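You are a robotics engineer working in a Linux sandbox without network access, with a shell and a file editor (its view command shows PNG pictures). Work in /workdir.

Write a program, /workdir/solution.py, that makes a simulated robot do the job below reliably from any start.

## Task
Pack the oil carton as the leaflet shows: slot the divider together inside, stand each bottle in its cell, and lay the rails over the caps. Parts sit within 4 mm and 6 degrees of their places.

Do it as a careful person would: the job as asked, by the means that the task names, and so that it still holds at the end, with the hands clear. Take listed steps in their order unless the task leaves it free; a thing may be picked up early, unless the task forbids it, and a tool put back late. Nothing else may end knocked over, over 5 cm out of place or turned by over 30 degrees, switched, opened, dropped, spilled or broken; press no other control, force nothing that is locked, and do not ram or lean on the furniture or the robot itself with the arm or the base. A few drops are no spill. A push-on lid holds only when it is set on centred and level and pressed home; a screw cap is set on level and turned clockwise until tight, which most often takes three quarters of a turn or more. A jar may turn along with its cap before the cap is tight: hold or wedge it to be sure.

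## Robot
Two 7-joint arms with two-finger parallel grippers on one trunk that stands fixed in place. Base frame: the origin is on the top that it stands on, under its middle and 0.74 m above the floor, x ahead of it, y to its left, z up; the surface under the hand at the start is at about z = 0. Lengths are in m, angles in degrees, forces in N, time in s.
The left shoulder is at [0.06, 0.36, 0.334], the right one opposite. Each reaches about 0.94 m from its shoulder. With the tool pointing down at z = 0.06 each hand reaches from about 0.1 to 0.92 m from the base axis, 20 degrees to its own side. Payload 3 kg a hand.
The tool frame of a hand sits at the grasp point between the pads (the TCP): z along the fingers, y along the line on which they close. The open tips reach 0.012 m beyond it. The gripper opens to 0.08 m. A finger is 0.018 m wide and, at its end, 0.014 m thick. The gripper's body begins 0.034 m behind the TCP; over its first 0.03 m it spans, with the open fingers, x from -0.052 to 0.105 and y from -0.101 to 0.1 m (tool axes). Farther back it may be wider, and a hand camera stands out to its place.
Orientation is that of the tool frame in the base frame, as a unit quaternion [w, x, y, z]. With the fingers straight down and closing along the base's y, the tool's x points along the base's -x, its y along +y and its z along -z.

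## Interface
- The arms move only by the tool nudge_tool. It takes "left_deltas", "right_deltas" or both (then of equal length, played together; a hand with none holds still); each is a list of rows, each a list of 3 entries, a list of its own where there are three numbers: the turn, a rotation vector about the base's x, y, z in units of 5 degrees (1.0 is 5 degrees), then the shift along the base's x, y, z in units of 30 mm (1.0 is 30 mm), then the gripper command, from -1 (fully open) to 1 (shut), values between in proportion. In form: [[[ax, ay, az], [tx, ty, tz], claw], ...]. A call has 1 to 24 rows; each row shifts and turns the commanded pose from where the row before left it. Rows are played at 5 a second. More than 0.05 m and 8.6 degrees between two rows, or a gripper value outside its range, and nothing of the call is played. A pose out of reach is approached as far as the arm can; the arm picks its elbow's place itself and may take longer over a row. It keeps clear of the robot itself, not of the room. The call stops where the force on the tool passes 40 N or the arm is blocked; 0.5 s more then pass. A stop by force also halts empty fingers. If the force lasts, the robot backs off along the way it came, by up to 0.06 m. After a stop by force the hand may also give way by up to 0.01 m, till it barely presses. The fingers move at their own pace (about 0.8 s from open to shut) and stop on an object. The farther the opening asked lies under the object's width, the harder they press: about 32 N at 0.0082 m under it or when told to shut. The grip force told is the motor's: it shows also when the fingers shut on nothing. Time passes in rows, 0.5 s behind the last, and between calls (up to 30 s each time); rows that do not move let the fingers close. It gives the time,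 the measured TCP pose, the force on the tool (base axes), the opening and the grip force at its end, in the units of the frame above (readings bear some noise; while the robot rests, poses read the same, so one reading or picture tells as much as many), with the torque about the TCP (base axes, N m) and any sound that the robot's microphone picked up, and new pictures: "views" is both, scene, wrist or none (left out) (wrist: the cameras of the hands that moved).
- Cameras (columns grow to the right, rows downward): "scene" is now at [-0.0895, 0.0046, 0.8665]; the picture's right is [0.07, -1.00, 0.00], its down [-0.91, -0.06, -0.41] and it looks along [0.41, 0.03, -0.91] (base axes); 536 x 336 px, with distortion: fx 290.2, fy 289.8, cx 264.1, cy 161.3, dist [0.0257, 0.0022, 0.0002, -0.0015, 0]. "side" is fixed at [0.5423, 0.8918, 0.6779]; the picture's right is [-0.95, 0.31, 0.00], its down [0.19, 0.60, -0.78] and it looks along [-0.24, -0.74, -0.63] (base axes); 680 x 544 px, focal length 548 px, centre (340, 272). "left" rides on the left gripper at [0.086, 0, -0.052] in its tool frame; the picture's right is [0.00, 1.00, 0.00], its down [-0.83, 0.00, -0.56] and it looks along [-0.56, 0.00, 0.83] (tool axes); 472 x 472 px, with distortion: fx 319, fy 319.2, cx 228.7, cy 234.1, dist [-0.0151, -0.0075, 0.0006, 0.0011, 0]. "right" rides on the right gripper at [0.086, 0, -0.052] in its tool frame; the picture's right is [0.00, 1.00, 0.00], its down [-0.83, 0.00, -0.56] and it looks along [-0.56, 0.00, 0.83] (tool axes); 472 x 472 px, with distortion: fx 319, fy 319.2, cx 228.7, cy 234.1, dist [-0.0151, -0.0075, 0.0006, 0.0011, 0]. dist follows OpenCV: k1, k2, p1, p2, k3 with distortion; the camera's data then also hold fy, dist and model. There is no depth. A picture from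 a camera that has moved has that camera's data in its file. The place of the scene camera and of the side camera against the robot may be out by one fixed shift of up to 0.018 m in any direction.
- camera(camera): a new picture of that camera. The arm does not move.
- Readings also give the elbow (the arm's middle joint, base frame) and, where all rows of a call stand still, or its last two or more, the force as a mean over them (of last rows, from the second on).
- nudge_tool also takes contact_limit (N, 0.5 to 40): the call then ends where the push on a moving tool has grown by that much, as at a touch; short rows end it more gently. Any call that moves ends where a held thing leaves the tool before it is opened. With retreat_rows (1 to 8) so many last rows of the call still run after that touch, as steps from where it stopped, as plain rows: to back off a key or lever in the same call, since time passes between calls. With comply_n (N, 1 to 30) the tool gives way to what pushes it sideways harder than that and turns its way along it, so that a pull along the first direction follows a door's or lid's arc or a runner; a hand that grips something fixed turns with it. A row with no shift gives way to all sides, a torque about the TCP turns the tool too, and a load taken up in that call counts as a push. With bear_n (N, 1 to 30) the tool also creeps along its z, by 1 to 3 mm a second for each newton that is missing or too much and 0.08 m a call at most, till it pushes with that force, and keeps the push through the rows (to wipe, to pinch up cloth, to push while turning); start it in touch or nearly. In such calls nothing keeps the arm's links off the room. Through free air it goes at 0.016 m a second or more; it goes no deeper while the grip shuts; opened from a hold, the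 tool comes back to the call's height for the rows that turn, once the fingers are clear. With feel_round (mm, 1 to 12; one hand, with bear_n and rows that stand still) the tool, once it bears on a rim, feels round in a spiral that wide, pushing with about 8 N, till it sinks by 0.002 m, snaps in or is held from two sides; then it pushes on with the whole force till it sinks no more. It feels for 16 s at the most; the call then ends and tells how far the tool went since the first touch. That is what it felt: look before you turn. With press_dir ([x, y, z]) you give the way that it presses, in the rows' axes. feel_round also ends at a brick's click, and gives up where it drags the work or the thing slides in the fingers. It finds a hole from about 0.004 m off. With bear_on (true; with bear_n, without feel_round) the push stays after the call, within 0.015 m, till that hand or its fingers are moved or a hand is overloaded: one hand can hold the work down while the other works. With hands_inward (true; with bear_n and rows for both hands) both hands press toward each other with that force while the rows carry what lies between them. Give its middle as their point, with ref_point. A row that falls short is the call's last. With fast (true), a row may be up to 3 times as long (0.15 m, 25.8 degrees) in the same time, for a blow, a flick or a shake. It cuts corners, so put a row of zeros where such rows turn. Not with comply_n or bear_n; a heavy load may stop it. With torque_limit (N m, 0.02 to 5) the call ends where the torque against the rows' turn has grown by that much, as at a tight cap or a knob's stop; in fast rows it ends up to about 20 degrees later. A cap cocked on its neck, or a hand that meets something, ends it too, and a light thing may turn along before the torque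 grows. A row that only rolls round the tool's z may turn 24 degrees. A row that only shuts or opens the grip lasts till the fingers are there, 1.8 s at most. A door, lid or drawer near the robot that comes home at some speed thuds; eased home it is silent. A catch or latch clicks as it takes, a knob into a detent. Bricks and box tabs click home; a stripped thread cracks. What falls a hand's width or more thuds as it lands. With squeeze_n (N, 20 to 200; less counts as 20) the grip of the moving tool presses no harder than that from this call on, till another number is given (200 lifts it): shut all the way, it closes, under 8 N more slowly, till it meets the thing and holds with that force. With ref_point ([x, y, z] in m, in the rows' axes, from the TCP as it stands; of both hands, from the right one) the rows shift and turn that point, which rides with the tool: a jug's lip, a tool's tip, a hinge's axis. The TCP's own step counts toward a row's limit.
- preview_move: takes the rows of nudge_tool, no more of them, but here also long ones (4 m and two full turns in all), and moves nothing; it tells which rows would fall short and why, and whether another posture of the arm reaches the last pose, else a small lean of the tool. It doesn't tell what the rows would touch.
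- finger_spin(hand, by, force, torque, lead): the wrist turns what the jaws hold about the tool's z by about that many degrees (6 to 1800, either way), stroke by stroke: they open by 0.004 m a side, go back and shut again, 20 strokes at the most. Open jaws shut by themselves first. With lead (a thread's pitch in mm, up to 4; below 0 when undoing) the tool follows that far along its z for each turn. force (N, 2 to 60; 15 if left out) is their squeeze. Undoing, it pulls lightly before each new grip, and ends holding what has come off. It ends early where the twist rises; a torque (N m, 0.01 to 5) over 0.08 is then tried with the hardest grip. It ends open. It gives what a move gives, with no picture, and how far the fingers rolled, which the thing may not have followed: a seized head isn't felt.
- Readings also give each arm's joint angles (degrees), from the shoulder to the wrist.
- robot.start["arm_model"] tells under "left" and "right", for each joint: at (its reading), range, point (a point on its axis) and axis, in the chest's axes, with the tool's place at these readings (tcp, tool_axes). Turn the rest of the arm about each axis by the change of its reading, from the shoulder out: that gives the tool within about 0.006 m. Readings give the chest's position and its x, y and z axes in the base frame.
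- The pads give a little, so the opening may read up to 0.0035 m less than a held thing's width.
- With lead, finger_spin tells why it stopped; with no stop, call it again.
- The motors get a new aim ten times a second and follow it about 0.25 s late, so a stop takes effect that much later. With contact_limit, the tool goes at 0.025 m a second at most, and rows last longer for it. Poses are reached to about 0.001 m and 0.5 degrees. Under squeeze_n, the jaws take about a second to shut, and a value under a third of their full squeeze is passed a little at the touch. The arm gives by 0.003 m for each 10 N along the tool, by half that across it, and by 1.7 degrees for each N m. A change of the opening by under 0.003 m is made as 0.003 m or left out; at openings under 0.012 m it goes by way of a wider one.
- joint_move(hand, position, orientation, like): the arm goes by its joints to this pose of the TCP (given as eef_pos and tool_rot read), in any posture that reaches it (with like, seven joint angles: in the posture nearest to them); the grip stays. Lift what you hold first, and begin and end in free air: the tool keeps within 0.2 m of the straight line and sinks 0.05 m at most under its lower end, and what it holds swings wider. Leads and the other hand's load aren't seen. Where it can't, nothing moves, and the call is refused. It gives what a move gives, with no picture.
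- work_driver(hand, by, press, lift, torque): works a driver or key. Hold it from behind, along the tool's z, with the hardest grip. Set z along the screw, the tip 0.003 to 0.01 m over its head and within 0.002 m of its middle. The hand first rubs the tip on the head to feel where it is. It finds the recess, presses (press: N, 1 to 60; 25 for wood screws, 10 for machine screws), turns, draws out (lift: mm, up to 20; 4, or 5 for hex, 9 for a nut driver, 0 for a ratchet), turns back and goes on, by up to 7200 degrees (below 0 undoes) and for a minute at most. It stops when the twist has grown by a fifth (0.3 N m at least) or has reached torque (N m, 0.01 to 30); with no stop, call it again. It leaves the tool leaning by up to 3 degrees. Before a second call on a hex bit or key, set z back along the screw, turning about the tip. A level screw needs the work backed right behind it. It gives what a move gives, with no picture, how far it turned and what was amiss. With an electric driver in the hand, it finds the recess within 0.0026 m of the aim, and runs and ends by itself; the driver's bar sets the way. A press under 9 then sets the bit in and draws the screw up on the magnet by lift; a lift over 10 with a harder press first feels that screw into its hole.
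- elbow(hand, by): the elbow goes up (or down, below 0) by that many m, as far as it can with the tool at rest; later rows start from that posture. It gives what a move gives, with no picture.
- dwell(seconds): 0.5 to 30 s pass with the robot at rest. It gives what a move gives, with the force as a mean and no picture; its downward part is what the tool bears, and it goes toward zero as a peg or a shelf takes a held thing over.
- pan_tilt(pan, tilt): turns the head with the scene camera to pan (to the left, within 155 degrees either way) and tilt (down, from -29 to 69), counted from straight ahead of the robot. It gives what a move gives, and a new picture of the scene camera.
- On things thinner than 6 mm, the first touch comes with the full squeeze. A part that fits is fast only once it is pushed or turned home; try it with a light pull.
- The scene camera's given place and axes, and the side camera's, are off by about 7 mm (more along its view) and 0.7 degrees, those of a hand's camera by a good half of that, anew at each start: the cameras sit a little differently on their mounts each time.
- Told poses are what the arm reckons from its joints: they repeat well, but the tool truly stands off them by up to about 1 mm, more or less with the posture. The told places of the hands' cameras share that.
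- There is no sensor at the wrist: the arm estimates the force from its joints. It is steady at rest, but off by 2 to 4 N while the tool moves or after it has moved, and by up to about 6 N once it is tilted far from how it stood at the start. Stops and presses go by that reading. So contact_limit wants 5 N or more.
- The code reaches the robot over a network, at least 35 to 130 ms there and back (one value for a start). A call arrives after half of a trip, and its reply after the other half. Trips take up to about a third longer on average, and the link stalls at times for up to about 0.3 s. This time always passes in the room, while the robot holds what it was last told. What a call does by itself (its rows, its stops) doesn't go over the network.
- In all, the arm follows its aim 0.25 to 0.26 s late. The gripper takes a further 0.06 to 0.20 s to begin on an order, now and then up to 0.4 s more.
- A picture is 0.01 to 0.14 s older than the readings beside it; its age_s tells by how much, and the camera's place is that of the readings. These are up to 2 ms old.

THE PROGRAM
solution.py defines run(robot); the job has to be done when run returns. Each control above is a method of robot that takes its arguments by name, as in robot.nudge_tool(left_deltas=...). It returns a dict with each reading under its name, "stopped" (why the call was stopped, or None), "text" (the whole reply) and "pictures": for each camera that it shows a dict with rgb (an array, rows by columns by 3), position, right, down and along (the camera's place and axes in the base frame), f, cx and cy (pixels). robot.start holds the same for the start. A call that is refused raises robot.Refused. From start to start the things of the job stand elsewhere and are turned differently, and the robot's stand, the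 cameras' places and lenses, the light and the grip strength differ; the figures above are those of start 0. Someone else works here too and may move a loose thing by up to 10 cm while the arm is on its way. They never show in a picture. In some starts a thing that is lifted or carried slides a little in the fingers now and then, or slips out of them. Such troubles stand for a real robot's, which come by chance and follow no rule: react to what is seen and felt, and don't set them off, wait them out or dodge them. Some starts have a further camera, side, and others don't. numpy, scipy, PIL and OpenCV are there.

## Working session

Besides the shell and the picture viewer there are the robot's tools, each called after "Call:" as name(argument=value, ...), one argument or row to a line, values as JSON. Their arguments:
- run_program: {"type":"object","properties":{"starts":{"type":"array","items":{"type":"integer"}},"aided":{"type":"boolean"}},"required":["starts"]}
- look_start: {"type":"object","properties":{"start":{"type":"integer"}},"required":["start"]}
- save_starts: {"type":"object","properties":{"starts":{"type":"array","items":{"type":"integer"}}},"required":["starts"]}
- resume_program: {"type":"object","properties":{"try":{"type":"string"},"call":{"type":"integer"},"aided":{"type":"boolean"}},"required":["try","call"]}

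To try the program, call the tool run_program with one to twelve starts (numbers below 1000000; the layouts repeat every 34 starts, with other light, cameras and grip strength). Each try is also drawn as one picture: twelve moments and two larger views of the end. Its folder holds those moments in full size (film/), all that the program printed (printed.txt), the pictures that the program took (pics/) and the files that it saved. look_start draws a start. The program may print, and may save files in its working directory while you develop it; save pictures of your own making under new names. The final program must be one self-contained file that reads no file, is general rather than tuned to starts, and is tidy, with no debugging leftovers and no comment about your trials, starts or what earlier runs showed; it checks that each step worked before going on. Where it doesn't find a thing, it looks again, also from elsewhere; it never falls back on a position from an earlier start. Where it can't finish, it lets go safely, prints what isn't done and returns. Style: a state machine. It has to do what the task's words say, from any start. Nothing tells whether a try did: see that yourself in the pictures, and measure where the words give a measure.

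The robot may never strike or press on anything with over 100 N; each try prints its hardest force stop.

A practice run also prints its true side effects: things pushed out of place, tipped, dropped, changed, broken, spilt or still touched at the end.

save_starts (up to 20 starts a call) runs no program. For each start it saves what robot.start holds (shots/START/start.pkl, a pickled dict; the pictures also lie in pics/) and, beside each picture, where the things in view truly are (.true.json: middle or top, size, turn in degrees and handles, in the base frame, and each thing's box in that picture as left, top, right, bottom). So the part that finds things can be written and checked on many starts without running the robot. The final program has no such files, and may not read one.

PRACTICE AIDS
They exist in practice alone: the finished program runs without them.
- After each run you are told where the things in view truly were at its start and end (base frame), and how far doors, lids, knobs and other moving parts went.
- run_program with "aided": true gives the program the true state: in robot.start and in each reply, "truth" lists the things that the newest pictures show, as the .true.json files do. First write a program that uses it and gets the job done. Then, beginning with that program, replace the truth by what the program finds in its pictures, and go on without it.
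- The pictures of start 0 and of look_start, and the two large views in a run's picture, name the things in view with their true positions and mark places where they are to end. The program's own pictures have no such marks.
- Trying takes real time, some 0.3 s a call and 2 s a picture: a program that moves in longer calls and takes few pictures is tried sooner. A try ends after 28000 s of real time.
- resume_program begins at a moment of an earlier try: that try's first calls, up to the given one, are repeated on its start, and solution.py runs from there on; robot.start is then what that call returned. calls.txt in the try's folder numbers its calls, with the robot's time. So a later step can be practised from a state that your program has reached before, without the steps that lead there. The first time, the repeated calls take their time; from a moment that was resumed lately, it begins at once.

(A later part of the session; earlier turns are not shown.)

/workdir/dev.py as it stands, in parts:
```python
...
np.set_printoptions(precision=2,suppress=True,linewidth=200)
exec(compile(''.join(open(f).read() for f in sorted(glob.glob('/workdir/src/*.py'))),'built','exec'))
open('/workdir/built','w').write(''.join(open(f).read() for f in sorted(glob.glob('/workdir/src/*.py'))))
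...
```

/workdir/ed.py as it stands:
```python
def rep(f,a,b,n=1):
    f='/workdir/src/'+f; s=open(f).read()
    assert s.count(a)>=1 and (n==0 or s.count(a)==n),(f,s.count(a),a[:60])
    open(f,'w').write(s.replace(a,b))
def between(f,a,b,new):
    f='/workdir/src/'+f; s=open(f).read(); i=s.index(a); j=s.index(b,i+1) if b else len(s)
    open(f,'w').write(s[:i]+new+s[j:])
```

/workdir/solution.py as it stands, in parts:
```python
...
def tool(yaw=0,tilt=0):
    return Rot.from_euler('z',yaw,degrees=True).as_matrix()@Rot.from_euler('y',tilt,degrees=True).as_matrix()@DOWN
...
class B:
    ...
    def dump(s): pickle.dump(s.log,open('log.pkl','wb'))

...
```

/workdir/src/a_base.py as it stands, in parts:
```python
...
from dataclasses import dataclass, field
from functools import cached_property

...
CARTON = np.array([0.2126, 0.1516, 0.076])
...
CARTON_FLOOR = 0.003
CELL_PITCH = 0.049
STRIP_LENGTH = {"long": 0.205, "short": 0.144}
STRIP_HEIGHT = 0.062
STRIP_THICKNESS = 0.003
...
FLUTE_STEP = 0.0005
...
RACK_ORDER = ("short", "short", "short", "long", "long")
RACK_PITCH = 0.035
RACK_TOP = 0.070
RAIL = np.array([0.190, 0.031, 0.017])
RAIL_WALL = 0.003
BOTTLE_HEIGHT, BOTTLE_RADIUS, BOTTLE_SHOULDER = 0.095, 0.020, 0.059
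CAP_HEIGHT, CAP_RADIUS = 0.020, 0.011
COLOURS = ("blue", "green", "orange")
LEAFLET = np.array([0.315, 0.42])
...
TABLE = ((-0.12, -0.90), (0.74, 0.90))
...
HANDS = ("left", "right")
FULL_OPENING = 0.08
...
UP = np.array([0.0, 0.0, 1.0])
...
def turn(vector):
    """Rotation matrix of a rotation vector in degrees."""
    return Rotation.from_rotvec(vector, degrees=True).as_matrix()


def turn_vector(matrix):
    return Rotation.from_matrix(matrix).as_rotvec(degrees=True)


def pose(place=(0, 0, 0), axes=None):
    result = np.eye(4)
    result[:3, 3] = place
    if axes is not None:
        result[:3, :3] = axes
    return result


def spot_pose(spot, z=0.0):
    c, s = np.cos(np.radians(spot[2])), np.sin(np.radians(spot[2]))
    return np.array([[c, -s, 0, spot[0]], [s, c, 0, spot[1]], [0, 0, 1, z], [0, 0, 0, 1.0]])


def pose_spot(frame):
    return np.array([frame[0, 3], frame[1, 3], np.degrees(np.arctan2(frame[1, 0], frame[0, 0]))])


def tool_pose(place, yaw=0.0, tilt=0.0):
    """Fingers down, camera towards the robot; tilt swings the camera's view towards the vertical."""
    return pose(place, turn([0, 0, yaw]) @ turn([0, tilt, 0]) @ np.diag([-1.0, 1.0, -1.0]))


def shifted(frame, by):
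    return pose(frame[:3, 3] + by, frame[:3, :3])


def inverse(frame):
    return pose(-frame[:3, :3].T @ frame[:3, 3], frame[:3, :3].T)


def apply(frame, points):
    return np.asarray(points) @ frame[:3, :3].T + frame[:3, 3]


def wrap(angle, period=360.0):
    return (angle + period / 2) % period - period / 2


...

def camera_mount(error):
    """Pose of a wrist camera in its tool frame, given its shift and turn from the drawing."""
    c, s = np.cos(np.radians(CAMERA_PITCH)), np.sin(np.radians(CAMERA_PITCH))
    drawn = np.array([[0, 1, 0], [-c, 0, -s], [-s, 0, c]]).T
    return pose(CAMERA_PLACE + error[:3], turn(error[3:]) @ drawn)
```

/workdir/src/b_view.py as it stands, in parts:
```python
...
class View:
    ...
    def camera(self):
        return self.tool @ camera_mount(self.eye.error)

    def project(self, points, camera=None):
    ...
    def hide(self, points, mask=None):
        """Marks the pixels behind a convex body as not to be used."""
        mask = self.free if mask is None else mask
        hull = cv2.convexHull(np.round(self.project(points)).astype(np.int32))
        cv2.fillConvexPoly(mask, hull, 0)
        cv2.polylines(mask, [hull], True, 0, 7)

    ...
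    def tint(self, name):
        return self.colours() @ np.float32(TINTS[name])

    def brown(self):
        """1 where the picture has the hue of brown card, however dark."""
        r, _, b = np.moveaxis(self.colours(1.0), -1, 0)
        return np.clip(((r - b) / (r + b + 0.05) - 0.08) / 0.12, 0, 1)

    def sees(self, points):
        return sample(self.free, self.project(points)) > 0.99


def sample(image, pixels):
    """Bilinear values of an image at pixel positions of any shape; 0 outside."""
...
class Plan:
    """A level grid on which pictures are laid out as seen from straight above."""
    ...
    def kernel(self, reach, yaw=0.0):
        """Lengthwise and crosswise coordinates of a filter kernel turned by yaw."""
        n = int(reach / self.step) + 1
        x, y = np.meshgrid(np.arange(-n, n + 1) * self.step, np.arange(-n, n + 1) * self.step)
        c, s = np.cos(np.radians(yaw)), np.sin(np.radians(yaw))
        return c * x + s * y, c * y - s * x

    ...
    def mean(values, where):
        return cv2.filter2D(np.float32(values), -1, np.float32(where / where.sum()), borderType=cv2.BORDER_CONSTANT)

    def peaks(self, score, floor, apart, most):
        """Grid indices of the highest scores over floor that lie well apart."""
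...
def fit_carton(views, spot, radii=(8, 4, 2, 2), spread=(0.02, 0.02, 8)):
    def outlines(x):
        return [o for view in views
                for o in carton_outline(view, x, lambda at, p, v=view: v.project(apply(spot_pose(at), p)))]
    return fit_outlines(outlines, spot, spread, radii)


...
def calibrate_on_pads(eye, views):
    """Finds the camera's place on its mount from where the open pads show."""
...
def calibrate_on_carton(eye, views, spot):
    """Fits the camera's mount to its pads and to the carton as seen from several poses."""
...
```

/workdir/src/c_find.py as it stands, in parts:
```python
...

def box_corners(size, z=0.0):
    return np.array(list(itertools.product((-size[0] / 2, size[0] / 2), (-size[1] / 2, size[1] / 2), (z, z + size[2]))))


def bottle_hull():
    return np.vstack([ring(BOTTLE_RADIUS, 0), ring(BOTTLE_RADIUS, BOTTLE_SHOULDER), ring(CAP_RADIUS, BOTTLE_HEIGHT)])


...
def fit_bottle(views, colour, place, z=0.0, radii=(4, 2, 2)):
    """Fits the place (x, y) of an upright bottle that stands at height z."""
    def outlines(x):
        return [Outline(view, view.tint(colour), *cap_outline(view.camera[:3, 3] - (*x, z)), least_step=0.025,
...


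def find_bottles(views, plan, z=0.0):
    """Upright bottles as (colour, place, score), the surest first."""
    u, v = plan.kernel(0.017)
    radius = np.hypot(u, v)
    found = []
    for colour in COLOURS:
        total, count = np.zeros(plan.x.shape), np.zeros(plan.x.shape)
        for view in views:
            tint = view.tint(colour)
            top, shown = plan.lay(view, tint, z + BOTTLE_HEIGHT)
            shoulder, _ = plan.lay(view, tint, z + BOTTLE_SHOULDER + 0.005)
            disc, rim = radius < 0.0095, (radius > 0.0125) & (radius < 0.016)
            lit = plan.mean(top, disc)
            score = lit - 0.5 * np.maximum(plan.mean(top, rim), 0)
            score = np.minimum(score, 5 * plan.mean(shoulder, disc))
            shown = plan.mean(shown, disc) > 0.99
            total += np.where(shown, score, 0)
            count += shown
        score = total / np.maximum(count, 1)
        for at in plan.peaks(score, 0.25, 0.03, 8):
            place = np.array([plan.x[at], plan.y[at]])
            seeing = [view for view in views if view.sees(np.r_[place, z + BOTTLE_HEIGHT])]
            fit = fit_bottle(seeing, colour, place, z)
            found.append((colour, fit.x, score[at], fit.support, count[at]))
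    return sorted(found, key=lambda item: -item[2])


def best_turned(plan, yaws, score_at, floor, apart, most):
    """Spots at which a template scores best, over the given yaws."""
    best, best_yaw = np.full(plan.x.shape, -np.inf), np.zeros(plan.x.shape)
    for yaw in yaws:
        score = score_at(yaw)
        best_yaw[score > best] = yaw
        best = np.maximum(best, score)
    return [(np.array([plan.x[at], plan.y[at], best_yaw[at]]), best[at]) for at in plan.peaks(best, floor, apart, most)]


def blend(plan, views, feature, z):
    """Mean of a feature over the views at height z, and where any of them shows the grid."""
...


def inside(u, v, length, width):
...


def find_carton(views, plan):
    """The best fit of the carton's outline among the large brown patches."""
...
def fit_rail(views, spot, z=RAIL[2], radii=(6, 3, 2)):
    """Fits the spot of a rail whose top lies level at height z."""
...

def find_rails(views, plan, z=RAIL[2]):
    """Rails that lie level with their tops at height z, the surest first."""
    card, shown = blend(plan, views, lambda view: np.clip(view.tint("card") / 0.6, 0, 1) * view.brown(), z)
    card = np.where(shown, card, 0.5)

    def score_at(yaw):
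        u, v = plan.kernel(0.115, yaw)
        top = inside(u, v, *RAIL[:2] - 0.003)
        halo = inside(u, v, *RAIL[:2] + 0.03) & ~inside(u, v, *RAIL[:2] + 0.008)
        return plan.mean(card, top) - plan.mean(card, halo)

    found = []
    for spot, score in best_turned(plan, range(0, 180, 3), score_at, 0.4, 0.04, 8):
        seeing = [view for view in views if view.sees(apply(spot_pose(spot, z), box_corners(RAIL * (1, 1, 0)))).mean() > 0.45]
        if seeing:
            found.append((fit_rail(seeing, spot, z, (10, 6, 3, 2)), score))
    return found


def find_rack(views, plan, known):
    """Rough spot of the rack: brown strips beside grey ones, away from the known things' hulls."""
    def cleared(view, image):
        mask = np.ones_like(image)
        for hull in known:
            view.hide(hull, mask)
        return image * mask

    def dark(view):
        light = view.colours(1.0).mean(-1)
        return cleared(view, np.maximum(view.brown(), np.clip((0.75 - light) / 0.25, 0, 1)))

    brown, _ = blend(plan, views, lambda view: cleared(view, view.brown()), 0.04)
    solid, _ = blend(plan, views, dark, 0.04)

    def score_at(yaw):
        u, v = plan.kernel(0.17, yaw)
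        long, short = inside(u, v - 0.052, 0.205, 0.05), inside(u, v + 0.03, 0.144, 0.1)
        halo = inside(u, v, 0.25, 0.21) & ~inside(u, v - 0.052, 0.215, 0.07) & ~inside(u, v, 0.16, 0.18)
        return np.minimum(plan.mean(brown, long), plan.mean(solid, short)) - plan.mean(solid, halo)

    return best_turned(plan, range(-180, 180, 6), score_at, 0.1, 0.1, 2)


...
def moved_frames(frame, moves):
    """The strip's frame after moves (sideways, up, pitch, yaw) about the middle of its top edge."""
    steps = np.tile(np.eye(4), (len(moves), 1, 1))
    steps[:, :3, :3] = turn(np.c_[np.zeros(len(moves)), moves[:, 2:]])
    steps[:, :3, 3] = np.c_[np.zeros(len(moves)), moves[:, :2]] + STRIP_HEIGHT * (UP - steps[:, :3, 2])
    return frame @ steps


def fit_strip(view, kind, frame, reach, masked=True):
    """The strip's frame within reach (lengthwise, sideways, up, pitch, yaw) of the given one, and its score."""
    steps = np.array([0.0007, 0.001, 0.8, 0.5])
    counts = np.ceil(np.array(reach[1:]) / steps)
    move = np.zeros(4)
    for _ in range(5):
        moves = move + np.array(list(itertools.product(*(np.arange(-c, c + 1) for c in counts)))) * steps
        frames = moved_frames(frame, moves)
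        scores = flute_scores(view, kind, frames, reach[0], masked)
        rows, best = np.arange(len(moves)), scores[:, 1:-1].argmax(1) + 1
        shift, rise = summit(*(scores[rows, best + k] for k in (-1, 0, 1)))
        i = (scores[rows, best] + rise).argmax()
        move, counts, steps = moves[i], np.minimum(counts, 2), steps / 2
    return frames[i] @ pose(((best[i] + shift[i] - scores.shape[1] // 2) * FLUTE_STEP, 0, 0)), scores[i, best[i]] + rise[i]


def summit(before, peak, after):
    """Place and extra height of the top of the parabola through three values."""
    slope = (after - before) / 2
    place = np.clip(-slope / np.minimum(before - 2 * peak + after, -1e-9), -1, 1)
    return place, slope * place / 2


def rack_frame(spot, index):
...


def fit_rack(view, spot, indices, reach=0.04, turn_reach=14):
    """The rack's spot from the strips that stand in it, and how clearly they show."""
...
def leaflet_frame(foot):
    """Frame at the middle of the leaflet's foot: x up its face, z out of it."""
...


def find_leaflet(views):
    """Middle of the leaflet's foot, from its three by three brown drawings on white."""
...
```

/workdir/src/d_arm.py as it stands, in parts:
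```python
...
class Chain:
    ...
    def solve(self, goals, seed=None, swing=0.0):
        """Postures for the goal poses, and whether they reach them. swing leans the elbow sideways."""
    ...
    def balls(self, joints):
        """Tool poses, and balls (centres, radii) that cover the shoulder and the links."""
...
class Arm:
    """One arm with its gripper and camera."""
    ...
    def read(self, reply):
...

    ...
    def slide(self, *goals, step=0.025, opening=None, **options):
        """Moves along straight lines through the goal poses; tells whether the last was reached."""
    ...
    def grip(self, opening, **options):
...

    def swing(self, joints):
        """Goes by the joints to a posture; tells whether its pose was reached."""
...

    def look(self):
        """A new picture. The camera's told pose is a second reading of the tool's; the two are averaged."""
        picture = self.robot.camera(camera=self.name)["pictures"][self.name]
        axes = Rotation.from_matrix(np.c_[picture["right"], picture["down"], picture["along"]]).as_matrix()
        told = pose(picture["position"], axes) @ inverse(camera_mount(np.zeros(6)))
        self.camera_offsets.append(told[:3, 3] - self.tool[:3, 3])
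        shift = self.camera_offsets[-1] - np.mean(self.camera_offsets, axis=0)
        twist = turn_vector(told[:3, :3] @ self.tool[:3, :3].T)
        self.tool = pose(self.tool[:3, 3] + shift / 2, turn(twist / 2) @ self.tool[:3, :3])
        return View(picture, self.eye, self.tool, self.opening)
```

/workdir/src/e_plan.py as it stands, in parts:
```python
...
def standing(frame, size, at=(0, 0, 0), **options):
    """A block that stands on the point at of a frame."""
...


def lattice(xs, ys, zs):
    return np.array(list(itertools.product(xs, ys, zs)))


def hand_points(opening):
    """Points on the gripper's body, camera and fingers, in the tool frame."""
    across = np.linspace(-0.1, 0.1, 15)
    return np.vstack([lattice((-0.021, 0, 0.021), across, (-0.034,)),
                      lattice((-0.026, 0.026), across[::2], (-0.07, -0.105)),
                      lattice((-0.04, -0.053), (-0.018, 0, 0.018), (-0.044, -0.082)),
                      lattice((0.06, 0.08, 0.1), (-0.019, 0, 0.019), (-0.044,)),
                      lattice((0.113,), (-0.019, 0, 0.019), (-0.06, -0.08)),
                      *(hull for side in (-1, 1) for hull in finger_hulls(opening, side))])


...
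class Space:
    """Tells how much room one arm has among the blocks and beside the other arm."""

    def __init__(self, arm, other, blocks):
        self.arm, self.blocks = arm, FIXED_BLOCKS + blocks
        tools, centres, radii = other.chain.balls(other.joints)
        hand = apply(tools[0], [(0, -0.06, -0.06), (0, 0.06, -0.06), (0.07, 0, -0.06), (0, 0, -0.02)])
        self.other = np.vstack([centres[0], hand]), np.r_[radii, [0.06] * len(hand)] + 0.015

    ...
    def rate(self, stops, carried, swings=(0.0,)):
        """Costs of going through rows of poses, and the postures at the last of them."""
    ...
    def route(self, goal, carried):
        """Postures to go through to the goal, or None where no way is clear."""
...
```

```bash
cd /workdir && python - <<'E'
from ed import *
between('c_find.py','def find_bottles(','def best_turned','''def find_bottles(views, plan, z=0.0):
    """Upright bottles that stand at height z, as (colour, place), the surest first."""
    radius = np.hypot(*plan.kernel(0.017))
    disc, rim = radius < 0.0095, (radius > 0.0125) & (radius < 0.016)
    found = []
    for colour in COLOURS:
        total, count = np.zeros((2,) + plan.x.shape)
        for view in views:
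            top, shown = plan.lay(view, view.tint(colour), z + BOTTLE_HEIGHT)
            shoulder, _ = plan.lay(view, view.tint(colour), z + BOTTLE_SHOULDER + 0.005)
            score = np.minimum(plan.mean(top, disc) - 0.5 * np.maximum(plan.mean(top, rim), 0), 5 * plan.mean(shoulder, disc))
            shown = plan.mean(shown, radius < 0.013) > 0.99
            total, count = total + score * shown, count + shown
        score = total / np.maximum(count, 1)
        for at in plan.peaks(score, 0.4, 0.03, 6):
            place = np.array([plan.x[at], plan.y[at]])
            seeing = [view for view in views if view.sees(np.r_[place, z + BOTTLE_HEIGHT])] or views
            fit = fit_bottle(seeing, colour, place, z)
            if fit.support > 0.57:
                found.append((score[at] + fit.support, colour, fit.x))
    return [item[1:] for item in sorted(found, key=lambda item: -item[0])]


''')
between('c_find.py','def find_rails(','    def dark(','''def cleared(view, image, hulls):
    """The image with nothing left where the convex bodies show."""
    mask = np.ones_like(image)
    for hull in hulls:
        view.hide(hull, mask)
    return image * mask


def find_rails(views, plan, known):
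    """Spots of rails that lie on the table, away from the known things' hulls, the surest first."""
    card, shown = blend(plan, views, lambda v: cleared(v, np.clip(v.tint("card") / 0.6, 0, 1) * v.brown(), known), RAIL[2])
    card = np.where(shown, card, 0.5)

    def score_at(yaw):
        u, v = plan.kernel(0.115, yaw)
        top = inside(u, v, *RAIL[:2] - 0.003)
        halo = inside(u, v, *RAIL[:2] + 0.03) & ~inside(u, v, *RAIL[:2] + 0.008)
        return plan.mean(card, top) - plan.mean(card, halo)

    found = []
    for spot, score in best_turned(plan, range(0, 180, 3), score_at, 0.5, 0.04, 6):
        seeing = [view for view in views if view.sees(apply(spot_pose(spot), box_corners(RAIL))).mean() > 0.45]
        if seeing:
            fit = fit_rail(seeing, spot, radii=(10, 6, 3, 2))
            if score + fit.support > 1.35:
                found.append(fit.x)
    return found


def find_rack(views, plan, known):
    """Rough spot of the rack: brown strips beside grey ones, away from the known things' hulls."""
''')
rep('c_find.py','np.clip((0.75 - light) / 0.25, 0, 1)))','np.clip((0.75 - light) / 0.25, 0, 1)), known)')
rep('c_find.py','cleared(view, view.brown()), 0.04)','cleared(view, view.brown(), known), 0.04)')
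rep('c_find.py','''    return best_turned(plan, range(-180, 180, 6), score_at, 0.1, 0.1, 2)
''','''    found = best_turned(plan, range(-180, 180, 6), score_at, 0.4, 0.1, 1)
    return found[0][0] if found else None
''')
rep('c_find.py','def summit(','''def track_strip(reference, start, view, kind, guess):
    """A held strip's frame in the tool, and the match, by comparing its top edge with how it showed at start."""
    x = np.arange(-STRIP_LENGTH[kind] / 2 - 0.001, STRIP_LENGTH[kind] / 2 + 0.001, FLUTE_STEP)
    edge = np.stack(np.broadcast_arrays(x, np.array([[-0.0008], [0.0], [0.0008]]), STRIP_HEIGHT), -1)

    def ripples(seen_by, frames):
        pixels = seen_by.project(edge.reshape(-1, 3) @ frames[:, :3, :3].swapaxes(1, 2) + frames[:, None, :3, 3],
                                 camera_mount(seen_by.eye.error)).reshape(-1, len(x), 2)
        light = sample(seen_by.log_light, pixels)
        seen = cv2.blur(sample(np.ones_like(seen_by.log_light), pixels), (15, 1)) > 0.99
        return ((light - cv2.blur(light, (15, 1))) * seen).reshape(len(frames), -1), seen.reshape(len(frames), -1)

    template, known = ripples(reference, start[None])
    kept = known.reshape(3, -1).any(0)
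    x, edge, template = x[kept], edge[:, kept], template.reshape(3, -1)[:, kept].ravel()
    steps, counts, move = np.array([0.0012, 0.0015, 1.5]), (10, 6, 8), np.zeros(3)
    for _ in range(7):
        moves = move + lattice(*(np.arange(-c, c + 1) for c in counts)) * steps
        frames = moved_frames(guess, np.insert(moves, (1, 3), 0, axis=1))
        values, seen = ripples(view, frames)
        match = values @ template / np.sqrt((values ** 2).sum(1) * ((seen + 0.2 * ~seen) @ template ** 2) + 1e-9)
        move, steps, counts = moves[match.argmax()], steps / 2, (2, 3, 3)
    return frames[match.argmax()], match.max()


def summit(''')
rep('c_find.py','moves (sideways, up, pitch, yaw)','moves (lengthwise, sideways, up, pitch, yaw)')
rep('c_find.py','moves[:, 2:]])','moves[:, 3:]])')
rep('c_find.py','np.c_[np.zeros(len(moves)), moves[:, :2]] + STRIP','moves[:, :3] + STRIP')
rep('c_find.py','''        moves = move + np.array(list(itertools.product(*(np.arange(-c, c + 1) for c in counts)))) * steps
        frames = moved_frames(frame, moves)''','''        moves = move + lattice(*(np.arange(-c, c + 1) for c in counts)) * steps
        frames = moved_frames(frame, np.insert(moves, 0, 0, axis=1))''')
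between('e_plan.py','def lattice','def hand_points','')
rep('a_base.py','def camera_mount','''def lattice(*values):
    return np.array(list(itertools.product(*values)), float)


def camera_mount''')
rep('c_find.py','np.array(list(itertools.product((-size[0] / 2, size[0] / 2), (-size[1] / 2, size[1] / 2), (z, z + size[2]))))','lattice((-size[0] / 2, size[0] / 2), (-size[1] / 2, size[1] / 2), (0, size[2]))')
rep('c_find.py','def box_corners(size, z=0.0)','def box_corners(size)')
rep('a_base.py','from functools','from enum import Enum, auto\nfrom functools')
rep('d_arm.py','    def look(self):','    def look(self):\n        return logged(self, self._look())  #D\n    def _look(self):  #D')
E
cat > src/f_scene.py <<'E'

# ---------------------------------------------------------------- what is known of the table

@dataclass(eq=False)
class Part:
    """A part outside the carton. Its frame lies under its middle, x along its length."""
    kind: str
    frame: np.ndarray
    rack_index: int = None
    failures: int = 0


@dataclass(eq=False)
class Slot:
    """A place in the carton, given in the carton's frame."""
    kind: str
    frame: np.ndarray
    filled: bool = False
    tries: int = 0


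def leaflet_slots():
    """The places of all parts, in the leaflet's order."""
    def slot(kind, x, y, z=CARTON_FLOOR, yaw=0):
        return Slot(kind, spot_pose((x * CELL_PITCH, y * CELL_PITCH, yaw), z))
    rail_z = CARTON_FLOOR + BOTTLE_HEIGHT + RAIL_WALL - RAIL[2]
    return ([slot("long", 0, y) for y in (-0.5, 0.5)]
            + [slot("short", x, 0, yaw=90) for x in (0, -1, 1)]
            + [slot("blue", x, y) for x in (-1.5, 1.5) for y in (-1, 1)]
            + [slot("green", x, y) for x in (-0.5, 0.5) for y in (-1, 1)]
            + [slot("orange", x, 0) for x in (-1.5, -0.5, 0.5, 1.5)]
            + [slot("rail", 0, y, rail_z) for y in (0, -1, 1)])


def part_size(kind):
    if kind in COLOURS:
        return np.array([2 * BOTTLE_RADIUS, 2 * BOTTLE_RADIUS, BOTTLE_HEIGHT])
    return RAIL if kind == "rail" else np.array([STRIP_LENGTH[kind], STRIP_THICKNESS, STRIP_HEIGHT])


def part_blocks(kind, frame):
    if kind in COLOURS:
        return [standing(frame, (2 * radius, 2 * radius, height), rounded=True, margin=0.002)
                for radius, height in ((BOTTLE_RADIUS, BOTTLE_SHOULDER + 0.007), (CAP_RADIUS, BOTTLE_HEIGHT))]
    return [standing(frame, part_size(kind), margin=0.002)]


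def part_points(kind):
    if kind in COLOURS:
        return bottle_hull()[::3]
    length, width, height = part_size(kind)
    return lattice(np.linspace(-length / 2, length / 2, 9), (-width / 2, width / 2), (0, height))


class Scene:
    def __init__(self):
        self.carton = self.rack = self.leaflet = None
        self.loose = []
        self.slots = leaflet_slots()

    def frame_of(self, slot):
        return spot_pose(self.carton) @ slot.frame

    def blocks(self, without=None):
        if self.leaflet is None:
            blocks = [standing(pose((0.35, 0, 0)), (0.7, 1.8, 0.1)), standing(pose((0.66, 0, 0)), (0.2, 1.8, 0.27))]
        else:
            blocks = [standing(leaflet_frame(self.leaflet), (*LEAFLET, 0.06), (LEAFLET[0] / 2, 0, -0.06), margin=0.012)]
        if self.carton is not None:
            frame, (length, width, height) = spot_pose(self.carton), CARTON
            for side in (-1, 1):
                blocks += [standing(frame, (0.012, width, height), (side * (length / 2 - 0.006), 0, 0)),
                           standing(frame, (length, 0.012, height), (0, side * (width / 2 - 0.006), 0))]
        if self.rack is not None:
            blocks.append(standing(spot_pose(self.rack), RACK))
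        for part in self.loose:
            if part is not without:
                blocks += part_blocks(part.kind, part.frame)
        for slot in self.slots:
            if slot.filled:
                blocks += part_blocks(slot.kind, self.frame_of(slot))
        return blocks

    def in_carton(self, place):
        return (np.abs(apply(inverse(spot_pose(self.carton)), (*place[:2], 0))[:2]) < CARTON[:2] / 2).all()


# ---------------------------------------------------------------- choosing grips

@dataclass
class Handling:
    """How one kind of part is handled."""
    holds: list
    turns: np.ndarray
    drops: tuple
    hover: float
    opening: float
    release: float
    width: tuple
    squeeze: float = 200


def handling(kind):
    """holds are (tool pose in the part's frame, cost); hover is the height of the part's foot when carried."""
    if kind in COLOURS:
        holds = [(tool_pose((0, 0, 0.087), 0, tilt), cost) for tilt, cost in ((0, 0.1), (10, 0), (20, 0.6), (30, 2), (-12, 2))]
        return Handling(holds, np.arange(0, 360, 15), (0.0008,), 0.115, 0.042, 0.031, (0.017, 0.025))
    if kind == "rail":
        holds = [(tool_pose((-along, 0, 0.0165), 0, tilt), cost + 40 * abs(along - 0.015))
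                 for tilt, cost in ((10, 0), (0, 0.3), (20, 0.8), (30, 2)) for along in (0.015, 0.035, 0.055, -0.02, -0.05)]
        return Handling(holds, np.array([0, 180]), (0.0008,), 0.16, 0.05, 0.039, (0.026, 0.034), 20)
    holds = [(tool_pose((0, 0, STRIP_HEIGHT - depth), 0, tilt), cost + extra)
             for tilt, cost in ((15, 0), (8, 0.6), (0, 1.2), (24, 1.5), (33, 3)) for depth, extra in ((0.003, 0), (0.0, 0.4))]
    return Handling(holds, np.array([0, 180]), (0.001, 0.005, 0.01), 0.115, 0.022, 0.014, (0.0008, 0.005))


@dataclass
class Option:
    """A way to stand over a part or a place: the part's frame, the hold, and the posture at hover height."""
    cost: float
    frame: np.ndarray
    hold: int
    joints: np.ndarray
    drop: float = 0.0


def options(space, kind, frame, holds, opening, drops=(0.0,), swings=(0.0,)):
    """All ways in which the arm can take or leave a part at the frame, the cheapest first."""
    how = handling(kind)
    combos = list(itertools.product(range(len(holds)), how.turns, drops))
    frames = np.array([frame @ spot_pose((0, 0, yaw)) for _, yaw, _ in combos])
    low = np.array([shifted(f, drop * UP) @ holds[i] for f, (i, _, drop) in zip(frames, combos)])
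    high = np.array([shifted(f, (how.hover - f[2, 3]) * UP) @ holds[i] for f, (i, _, _) in zip(frames, combos)])
    costs, joints = space.rate((low, high), (hand_points(opening), hand_points(FULL_OPENING)), swings)
    found = [Option(cost + 80 * drop, f, i, q, drop) for cost, f, (i, _, drop), q in zip(costs, frames, combos, joints)
             if np.isfinite(cost)]
    return sorted(found, key=lambda option: option.cost)


def travel(start, goal):
    return np.abs(np.subtract(goal, start)).max(-1) / 100

E
cat > src/g_job.py <<'E'

# ---------------------------------------------------------------- the job

class State(Enum):
    WAKE = auto()
    SURVEY = auto()
    CALIBRATE = auto()
    CHOOSE = auto()
    APPROACH = auto()
    GRASP = auto()
    CARRY = auto()
    INSERT = auto()
    RELEASE = auto()
    VERIFY = auto()
    FINISH = auto()
    STOP = auto()


SWINGS = ((0.0,), (-45.0, 45.0))
SURVEY_POINTS = ((0.33, 0.55), (0.42, 0.27), (0.25, 0.02))


class Job:
    def __init__(self, robot):
        self.arms = [Arm(robot, name) for name in HANDS]
        self.scene = Scene()
        self.arm = self.part = self.slot = self.pick = self.place = None
        self.in_hand = self.reference = None
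        self.calibrated = False
        self.surveys = 0

    def run(self):
        state = State.WAKE
        while state is not State.STOP:
            say('--', state.name)  #D
            state = getattr(self, state.name.lower())()

    # -------- moving about

    def space(self, arm, without=None, other_parked=False):
        other = self.arms[arm is self.arms[0]]
        return Space(arm, other.chain, self.parked(other) if other_parked else other.joints, self.scene.blocks(without))

    @staticmethod
    def parked(arm):
        return arm.chain.solve(tool_pose((0.27, arm.side * 0.64, 0.42), arm.side * 20)[None])[0][0]

    def carried(self, arm):
        points = hand_points(arm.opening)
        if arm is self.arm and self.in_hand is not None:
            points = np.vstack([points, apply(self.in_hand, part_points(self.part.kind))])
        return points

    def go(self, arm, joints):
        """Moves an arm to a posture by a clear way; tells whether it got there."""
        if np.abs(joints - arm.joints).max() < 1:
            return True
        held = self.part if self.in_hand is not None else None
        way = self.space(arm, held).route(joints, self.carried(arm))
        if way is None or len(way) > 1: say('route', None if way is None else len(way), arm.joints, joints)  #D
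        return way is not None and all(arm.swing(posture) for posture in way)

    def take_over(self, arm):
        """Parks the other arm."""
        other = self.arms[arm is self.arms[0]]
        if np.abs(other.joints - self.parked(other)).max() > 15:
            self.go(other, self.parked(other))

    def look_at(self, arm, target, distance, yaws=range(-180, 180, 15), tilts=(34, 25, 15, 5)):
        """A picture of the target from the handiest of the given directions, or None."""
        self.take_over(arm)
        mount = camera_mount(arm.eye.error)
        ways = list(itertools.product(yaws, tilts))
        goals = np.array([tool_pose(target, yaw, tilt) @ pose(-mount[:3, 3] - distance * mount[:3, 2]) for yaw, tilt in ways])
        costs, joints = self.space(arm).rate((goals,), (self.carried(arm),))
        costs += travel(arm.joints, joints) + [0.08 * (34 - tilt) for _, tilt in ways]
        for i in np.argsort(costs)[:4]:
            if np.isfinite(costs[i]) and self.go(arm, joints[i]):
                return arm.look()
        return None

    # -------- states that find things

    def wake(self):
        for arm in self.arms:
            x, y, z = arm.tool[:3, 3]
            arm.slide(pose((min(x, max(x - 0.06, 0.5)), y, max(z, 0.4)), arm.tool[:3, :3]), step=0.04, opening=FULL_OPENING)
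        return State.SURVEY

    def survey(self):
        self.surveys += 1
        if self.surveys > 6:
            return State.FINISH
        views = []
        for arm in self.arms[::-1]:
            points = SURVEY_POINTS if arm.side < 0 else SURVEY_POINTS[::-1]
            seen = [self.look_at(arm, (x, arm.side * y, 0), 0.55, range(-30, 31, 15) if self.surveys > 1 else (0,))
                    for x, y in points]
            seen = [view for view in seen if view is not None]
            if seen and not self.calibrated:
                middle = min(seen, key=lambda view: abs(view.camera[1, 3]))
                arm.eye.white = np.median(middle.raw[100:320].reshape(-1, 3), axis=0)
                calibrate_on_pads(arm.eye, seen)
                arm.overview = seen
            views += seen
        scene = self.scene
        scene.leaflet, _ = find_leaflet(views)
        carton = find_carton(views, Plan(*TABLE, 0.005))
        if carton is None or carton.support < 0.45:
            return State.SURVEY
        if scene.carton is not None:
            carton.x[2] = scene.carton[2] + wrap(carton.x[2] - scene.carton[2], 180)
        scene.carton = carton.x
        known = [apply(spot_pose(scene.carton), box_corners(CARTON))]
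        scene.loose = [Part(colour, pose((*place, 0))) for colour, place in find_bottles(views, Plan(*TABLE, 0.002))
                       if not scene.in_carton(place)]
        scene.loose += [Part("rail", spot_pose(spot)) for spot in find_rails(views, Plan(*TABLE, 0.003), known)]
        known += [apply(part.frame, part_points(part.kind)) for part in scene.loose]
        if scene.rack is None:
            scene.rack = find_rack(views, Plan(*TABLE, 0.005), known)
            if scene.rack is None:
                return State.SURVEY
            self.racked = list(range(5))
        if self.racked:
            scene.loose += [Part(RACK_ORDER[i], rack_frame(scene.rack, i), i) for i in self.racked]
        say('survey', scene.carton * MM, carton.support, scene.rack * MM, scene.leaflet, [p.kind for p in scene.loose])  #D
        keep('scene', scene)  #D
        return State.CHOOSE if self.calibrated else State.CALIBRATE

    def calibrate(self):
        for arm in self.arms[::-1]:
            target = (*self.scene.carton[:2], 0.03)
            views = [self.look_at(arm, target, 0.3, -arm.side * np.arange(first, first + 61, 20)) for first in (110, -20)]
            views = [view for view in views if view is not None]
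            views += [view for view in arm.overview if view.sees(apply(spot_pose(self.scene.carton), box_corners(CARTON))).all()]
            fit = calibrate_on_carton(arm.eye, views, self.scene.carton) if views else None
            if fit is None or fit.support < 0.5:
                return State.SURVEY
            self.scene.carton = fit.x[6:9]
            say('calib', arm.name, len(views), fit.x[:3] * 1000, fit.x[3:6], fit.x[6:9] * MM, round(fit.support, 2))  #D
        self.calibrated = True
        view = self.look_at(self.arms[0], (*self.scene.rack[:2], 0.05), 0.27)
        spot, score = fit_rack(view, self.scene.rack, self.racked)
        say('rack', spot * MM, score)  #D
        self.move_rack(spot)
        return State.CHOOSE

    def move_rack(self, spot):
        self.scene.rack = spot
        for part in self.scene.loose:
            if part.rack_index is not None:
                part.frame = rack_frame(spot, part.rack_index)

    # -------- states that pack one part

    def choose(self):
        self.slot = next((slot for slot in self.scene.slots if not slot.filled), None)
        if self.slot is None or self.slot.tries > 4:
            return State.FINISH
        kind = self.slot.kind
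        parts = [part for part in self.scene.loose if part.kind == kind]
        if not parts:
            return State.SURVEY
        how = handling(kind)
        holds = [hold for hold, _ in how.holds]
        for swings in SWINGS:
            plans = []
            for arm in self.arms:
                places = options(self.space(arm, None, True), kind, self.scene.frame_of(self.slot), holds, how.release, how.drops, swings)
                for part in parts if places else ():
                    for pick in options(self.space(arm, part, True), kind, part.frame, holds, how.opening, swings=swings)[:40]:
                        rest = min((p.cost + travel(pick.joints, p.joints) for p in places if p.hold == pick.hold), default=np.inf)
                        cost = pick.cost + how.holds[pick.hold][1] + rest + 0.5 * travel(arm.joints, pick.joints)
                        plans.append((cost + 0.5 * (arm is not self.arm) + part.failures, arm, part, pick))
            plans = sorted((plan for plan in plans if np.isfinite(plan[0])), key=lambda plan: plan[0])
            if plans:
                _, self.arm, self.part, self.pick = plans[0]
                say('plan', kind, self.arm.name, round(plans[0][0], 1), 'hold', self.pick.hold, self.part.frame[:2, 3] * 1000, self.pick.joints.round())  #D
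                return State.APPROACH
        say('NO PLAN', kind)  #D
        return State.FINISH

    def relocate(self, view):
        """Measures the chosen part again; tells whether it is still about where it was."""
        part, frame = self.part, self.pick.frame
        if part.kind in COLOURS:
            fit = fit_bottle([view], part.kind, frame[:2, 3], frame[2, 3], (12, 6, 3, 2))
            found, score = pose((*fit.x, frame[2, 3]), frame[:3, :3]), fit.support
        elif part.kind == "rail":
            fit = fit_rail([view], pose_spot(frame), frame[2, 3] + RAIL[2], (12, 6, 3, 2))
            found, score = spot_pose(fit.x, frame[2, 3]), fit.support
        else:
            side = np.sign(frame[:3, 0] @ part.frame[:3, 0])
            found, score = fit_strip(view, part.kind, part.frame, (0.003 if self.close else 0.011, 0.005, 0, 0, 1.5))
            part.frame = found
            found = found @ spot_pose((0, 0, 90 - 90 * side))
        say('relocate', (inverse(frame) @ found)[:2, 3] * 1000, round(score, 2))  #D
        if score < 0.5:
            return False
        self.pick.frame = found
        if part.kind not in STRIP_LENGTH:
            part.frame = found
        return True

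    def approach(self):
        arm, how = self.arm, handling(self.part.kind)
        self.take_over(arm)
        self.slot.tries += 1
        if not self.go(arm, self.pick.joints):
            self.part.failures += 1
            return State.CHOOSE
        self.close = False
        if not self.relocate(arm.look()):
            return State.SURVEY
        hold = how.holds[self.pick.hold][0]
        arm.slide(shifted(self.pick.frame @ hold, 0.035 * UP), opening=max(how.opening, 0.04))
        self.close = True
        if not self.relocate(arm.look()):
            self.rise(arm, 0.08)
            return State.SURVEY
        return State.GRASP

    def rise(self, arm, by, opening=None):
        return arm.slide(shifted(arm.tool, by * UP), opening=opening)

    def grasp(self):
        arm, part, how = self.arm, self.part, handling(self.part.kind)
        goal = self.pick.frame @ how.holds[self.pick.hold][0]
        arm.slide(shifted(goal, 0.025 * UP), opening=how.opening)
        if arm.slide(goal, step=0.008, contact_limit=10):
            say('at grasp', (inverse(goal) @ arm.tool)[:3, 3] * 1000)  #D
            arm.grip(0.0, squeeze_n=how.squeeze)
        say('grip', arm.opening, arm.stopped)  #D
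        if not how.width[0] < arm.opening < how.width[1]:
            arm.grip(how.opening)
            self.rise(arm, 0.1)
            arm.grip(FULL_OPENING)
            part.failures += 1
            return State.SURVEY
        view = arm.look()
        in_hand = inverse(view.tool) @ self.pick.frame
        centred = inverse(how.holds[self.pick.hold][0])
        in_hand = pose((in_hand[0, 3], 0, in_hand[2, 3]), centred[:3, :3])
        self.in_hand, self.reference = in_hand, (view, in_hand)
        if part.rack_index is not None:
            self.racked.remove(part.rack_index)
        self.scene.loose.remove(part)
        self.rise(arm, how.hover - self.pick.frame[2, 3])
        return State.CARRY

    def holds_part(self):
        low, high = handling(self.part.kind).width
        return low < self.arm.opening < high

    def measure_in_hand(self, view):
        if self.part.kind in STRIP_LENGTH:
            found, match = track_strip(*self.reference, view, self.part.kind, self.in_hand)
            change = inverse(self.in_hand) @ found
            say('track', round(match, 2), (apply(change, STRIP_HEIGHT * UP) - STRIP_HEIGHT * UP) * 1000, turn_vector(change[:3, :3])[1].round(2))  #D
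            self.in_hand = found

    def measure_carton(self, view):
        view.hide(apply(view.tool @ self.in_hand, part_points(self.part.kind))) if self.in_hand is not None else None
        fit = fit_carton([view], self.scene.carton)
        say('carton', (fit.x - self.scene.carton) * MM, fit.sigma * MM, round(fit.support, 2), round(fit.seen, 2))  #D
        self.scene.carton = fit.x

    def carry(self):
        arm, kind, how = self.arm, self.part.kind, handling(self.part.kind)
        if not self.holds_part():
            say('LOST')  #D
            return State.FINISH
        for swings in SWINGS:
            places = options(self.space(arm), kind, self.scene.frame_of(self.slot), [inverse(self.in_hand)], how.release, how.drops, swings)
            middle = (*self.scene.carton[:2], 0)
            places.sort(key=lambda p: p.cost + travel(arm.joints, p.joints) - 6 * (middle - p.frame[:3, 3]) @ p.frame[:3, 0])
            for place in places[:3]:
                if self.go(arm, place.joints):
                    self.place = place
                    self.slot_turn = inverse(self.scene.frame_of(self.slot)) @ place.frame
                    return State.INSERT
        return State.FINISH

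    def insert(self):
        arm, kind = self.arm, self.part.kind
        if not self.holds_part():
            say('LOST')  #D
            return State.FINISH
        view = arm.look()
        self.measure_in_hand(view)
        self.measure_carton(view)
        seat = self.scene.frame_of(self.slot) @ self.slot_turn
        hold = inverse(self.in_hand)
        if kind in STRIP_LENGTH:
            half = STRIP_LENGTH[kind] / 2
            rim = CARTON[2] - CARTON_FLOOR

            def leaning(outward, height, rise):
                corner = pose((-half - outward, 0, rim + height), turn([0, -np.degrees(rise / half / 2), 0]))
                return seat @ corner @ pose((half, 0, 0)) @ hold

            arm.slide(leaning(-0.0017, 0.006, 0.007))
            say('at lean', (inverse(leaning(-0.0017, 0.006, 0.007)) @ arm.tool)[:3, 3] * 1000)  #D
            steps = [leaning(-0.0017, -0.003, 0.007)] * 2 + [leaning(0.001, -0.003, 0.007)] * 2
            steps += [leaning(0.001, -0.003, 0.0)] * 2 + [leaning(0.0003, -0.005, 0.0), leaning(0.0002, -0.014, 0.0)]
            arm.slide(*steps, step=0.004, contact_limit=10)
            say('at entry', (inverse(steps[-1]) @ arm.tool)[:3, 3] * 1000, arm.stopped)  #D
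            self.measure_in_hand(arm.look())
        else:
            arm.slide(shifted(seat, (0.02 if kind == "rail" else 0.1) * UP) @ hold)
            say('at lean', (inverse(shifted(seat, (0.02 if kind == "rail" else 0.1) * UP) @ hold) @ arm.tool)[:3, 3] * 1000)  #D
            if kind != "rail":
                arm.slide(shifted(seat, 0.068 * UP) @ hold)
        goal = shifted(seat, self.place.drop * UP) @ hold
        arm.slide(goal, step=0.01, contact_limit=10)
        say('at seat', (inverse(goal) @ arm.tool)[:3, 3] * 1000, arm.stopped)  #D
        self.measure_in_hand(arm.look())
        return State.RELEASE

    def release(self):
        arm, how = self.arm, handling(self.part.kind)
        arm.grip(how.release)
        self.in_hand = None
        self.rise(arm, 0.035)
        self.rise(arm, how.hover - self.place.frame[2, 3] - 0.035, FULL_OPENING)
        return State.VERIFY

    def verify(self):
        view, kind = self.arm.look(), self.part.kind
        self.measure_carton(view)
        seat = self.scene.frame_of(self.slot)
        if kind in COLOURS:
            fit = fit_bottle([view], kind, seat[:2, 3], seat[2, 3], (8, 4, 2))
            say('verify', apply(inverse(seat), (*fit.x, 0))[:2] * 1000, round(fit.support, 2))  #D
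        elif kind == "rail":
            fit = fit_rail([view], pose_spot(seat), seat[2, 3] + RAIL[2])
            say('verify', pose_spot(inverse(seat) @ spot_pose(fit.x)) * MM, round(fit.support, 2))  #D
        else:
            for side in (0, 180):  #D
                found, score = fit_strip(view, kind, seat @ spot_pose((0, 0, side)), (0.002, 0.002, 0.004, 2, 0))  #D
                say('verify', (inverse(seat) @ found)[:3, 3] * 1000, turn_vector((inverse(seat @ spot_pose((0, 0, side))) @ found)[:3, :3])[1].round(2), round(score, 2))  #D
        self.slot.filled = True
        return State.CHOOSE

    def finish(self):
        for arm in self.arms:
            self.go(arm, self.parked(arm))
        missing = [slot.kind for slot in self.scene.slots if not slot.filled]
        print("Not packed: " + ", ".join(missing) if missing else "The carton is packed.")
        return State.STOP


def run(robot):
    return dev_run(robot)  #D
    Job(robot).run()
E
cat > devhook.py <<'E'

import pickle, time, traceback, copy
np.set_printoptions(precision=2, suppress=True, linewidth=220)
MM = np.array([1000, 1000, 1])
DEV = {'views': [], 'keep': {}, 'job': None, 'calls': 0, 'out': None, 'last': None, 'state': ''}
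def say(*a):
    if a[0] == '--':
        DEV['state'] = a[1]
        if a[1] in ('GRASP', 'RELEASE', 'VERIFY', 'APPROACH', 'CARRY'): return
    print('#%d v%d' % (DEV['calls'], len(DEV['views']) - 1), *[round(float(x), 4) if isinstance(x, (float, np.floating)) else x for x in a], file=DEV['out'], flush=True)
def keep(name, x):
    if isinstance(x, Scene): x = dict(carton=x.carton, rack=x.rack, leaflet=x.leaflet, loose=[(p.kind, p.frame.copy()) for p in x.loose])
    DEV['keep'].setdefault(name, []).append(copy.deepcopy(x))
def logged(arm, view):
    j = DEV['job']
    DEV['views'].append(dict(hand=arm.name, call=DEV['calls'], tool=view.tool, opening=view.opening, state=DEV['state'], kind=j.part.kind if j.part else None,
        in_hand=None if j.in_hand is None else j.in_hand.copy(), carton=None if j.scene.carton is None else j.scene.carton.copy(), slot=None if j.slot is None else j.scene.slots.index(j.slot),
        truth=DEV['last'].get('truth'), pic={k: v for k, v in DEV['last']['pictures'][arm.name].items() if k != 'rgb'}))
    return view
class Spy:
    def __init__(s, robot): s.r = robot; s.start = robot.start; s.Refused = robot.Refused; s.log = []
    def __getattr__(s, name):
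        def call(**k):
            DEV['calls'] += 1
            try: reply = getattr(s.r, name)(**k)
            except s.r.Refused as e:
                say('REFUSED', name, str(e)[:150]); raise
            DEV['last'] = reply
            s.log.append((DEV['calls'], name, k, {a: b for a, b in reply.items() if a not in ('pictures', 'text')}))
            odd = {a: b for a, b in reply.items() if b is not None and not (a in ('text', 'pictures', 'time', 'truth', 'taken') or a.startswith(('left_', 'right_', 'chest', 'head')))}
            if odd: say('NOTE', name, str(odd)[:230])
            return reply
        return call
def dev_run(robot):
    DEV['out'] = open('out.txt', 'w'); spy = Spy(robot); t = time.process_time()
    DEV['job'] = job = Job(spy)
    try: job.run()
    except BaseException: say('CRASH', traceback.format_exc()); print('CRASH')
    say('END cpu', round(time.process_time() - t), 'time', [l[3].get('time') for l in spy.log if l[3].get('time')][-1:])
    pickle.dump(dict(views=DEV['views'], keep=DEV['keep'], log=spy.log, eyes={a.name: (a.eye.error, a.eye.white) for a in job.arms}), open('dev.pkl', 'wb'))
E
cat > build.py <<'E'
import glob,sys,re
s=''.join(open(f).read() for f in sorted(glob.glob('/workdir/src/*.py')))
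if sys.argv[1]=='final':
    s=''.join(l for l in s.splitlines(True) if not l.rstrip().endswith('#D'))
    s=re.sub(r'\n{4,}','\n\n\n',s)
else:
    s+=open('/workdir/devhook.py').read()+''.join('\n'+a+'\n' for a in sys.argv[2:])
compile(s,'solution.py','exec'); open('/workdir/solution.py','w').write(s)
E
python - <<'E'
from ed import *
rep('e_plan.py','def __init__(self, arm, other, blocks):','def __init__(self, arm, other_chain, other_joints, blocks):')
rep('e_plan.py','other.chain.balls(other.joints)','other_chain.balls(other_joints)')
rep('a_base.py','RACK_PITCH','RACK = np.array([0.128, 0.19, 0.02])\nRACK_PITCH')
E
python build.py dev; python -m pyflakes solution.py 2>/dev/null | head
```

```text
(no output)
```

Call:
run_program(
  starts=[0],
  aided=true,
)

```text
start 0: the program ran to its end; ended at 348 s after 267 calls; force stops 0; side effects: none; picture: runs/008_start0/film.png
truly, at the start (base frame, m): oil carton middle [0.316, 0.0, 0.038], turned -84.0 degrees; short strip middle [0.37, 0.179, 0.039], turned -168.0 degrees; short strip middle [0.363, 0.213, 0.039], turned -168.0 degrees; short strip middle [0.356, 0.247, 0.039], turned -168.0 degrees; long strip middle [0.348, 0.282, 0.039], turned -168.0 degrees; long strip middle [0.341, 0.316, 0.039], turned -168.0 degrees; blue oil bottle middle [0.157, 0.08, 0.048], turned 99.0 degrees; green oil bottle middle [0.348, -0.199, 0.048], turned -86.0 degrees; green oil bottle middle [0.448, -0.122, 0.048], turned -63.0 degrees; blue oil bottle middle [0.471, -0.4, 0.048], turned -91.0 degrees; orange oil bottle middle [0.083, -0.012, 0.048], turned 93.0 degrees; orange oil bottle middle [0.372, -0.464, 0.048], turned 173.0 degrees; orange oil bottle middle [0.334, -0.271, 0.048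], turned -41.0 degrees; orange oil bottle middle [0.522, -0.202, 0.048], turned -155.0 degrees; blue oil bottle middle [0.466, -0.02, 0.048], turned 20.0 degrees; green oil bottle middle [0.168, -0.215, 0.048], turned 112.0 degrees
truly, at the end (base frame, m): oil carton middle [0.315, 0.002, 0.038], turned -84.0 degrees; short strip middle [0.32, -0.047, 0.037], turned -174.0 degrees; short strip middle [0.315, 0.002, 0.037], turned -174.0 degrees; short strip middle [0.309, 0.051, 0.037], turned -174.0 degrees; long strip middle [0.339, 0.004, 0.037], turned 96.0 degrees; long strip middle [0.29, -0.001, 0.037], turned 96.0 degrees; blue oil bottle middle [0.157, 0.08, 0.048], turned 99.0 degrees; green oil bottle middle [0.348, -0.199, 0.048], turned -86.0 degrees; green oil bottle middle [0.448, -0.122, 0.048], turned -63.0 degrees; blue oil bottle middle [0.357, 0.081, 0.054], turned 95.0 degrees; orange oil bottle middle [0.083, -0.012, 0.048], turned 93.0 degrees; orange oil bottle middle [0.372, -0.464, 0.048], turned 173.0 degrees; orange oil bottle middle [0.334, -0.271, 0.048], turned -41.0 degrees; orange oil bottle middle [0.522, -0.202, 0.048], turned -155.0 degrees; blue oil bottle middle [0.371, -0.066, 0.054], turned 12.0 degrees; green oil bottle middle [0.168, -0.215, 0.048], turned 112.0 degrees
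Not packed: blue, green, green, green, green, orange, orange, orange, orange, rail, rail, rail
```

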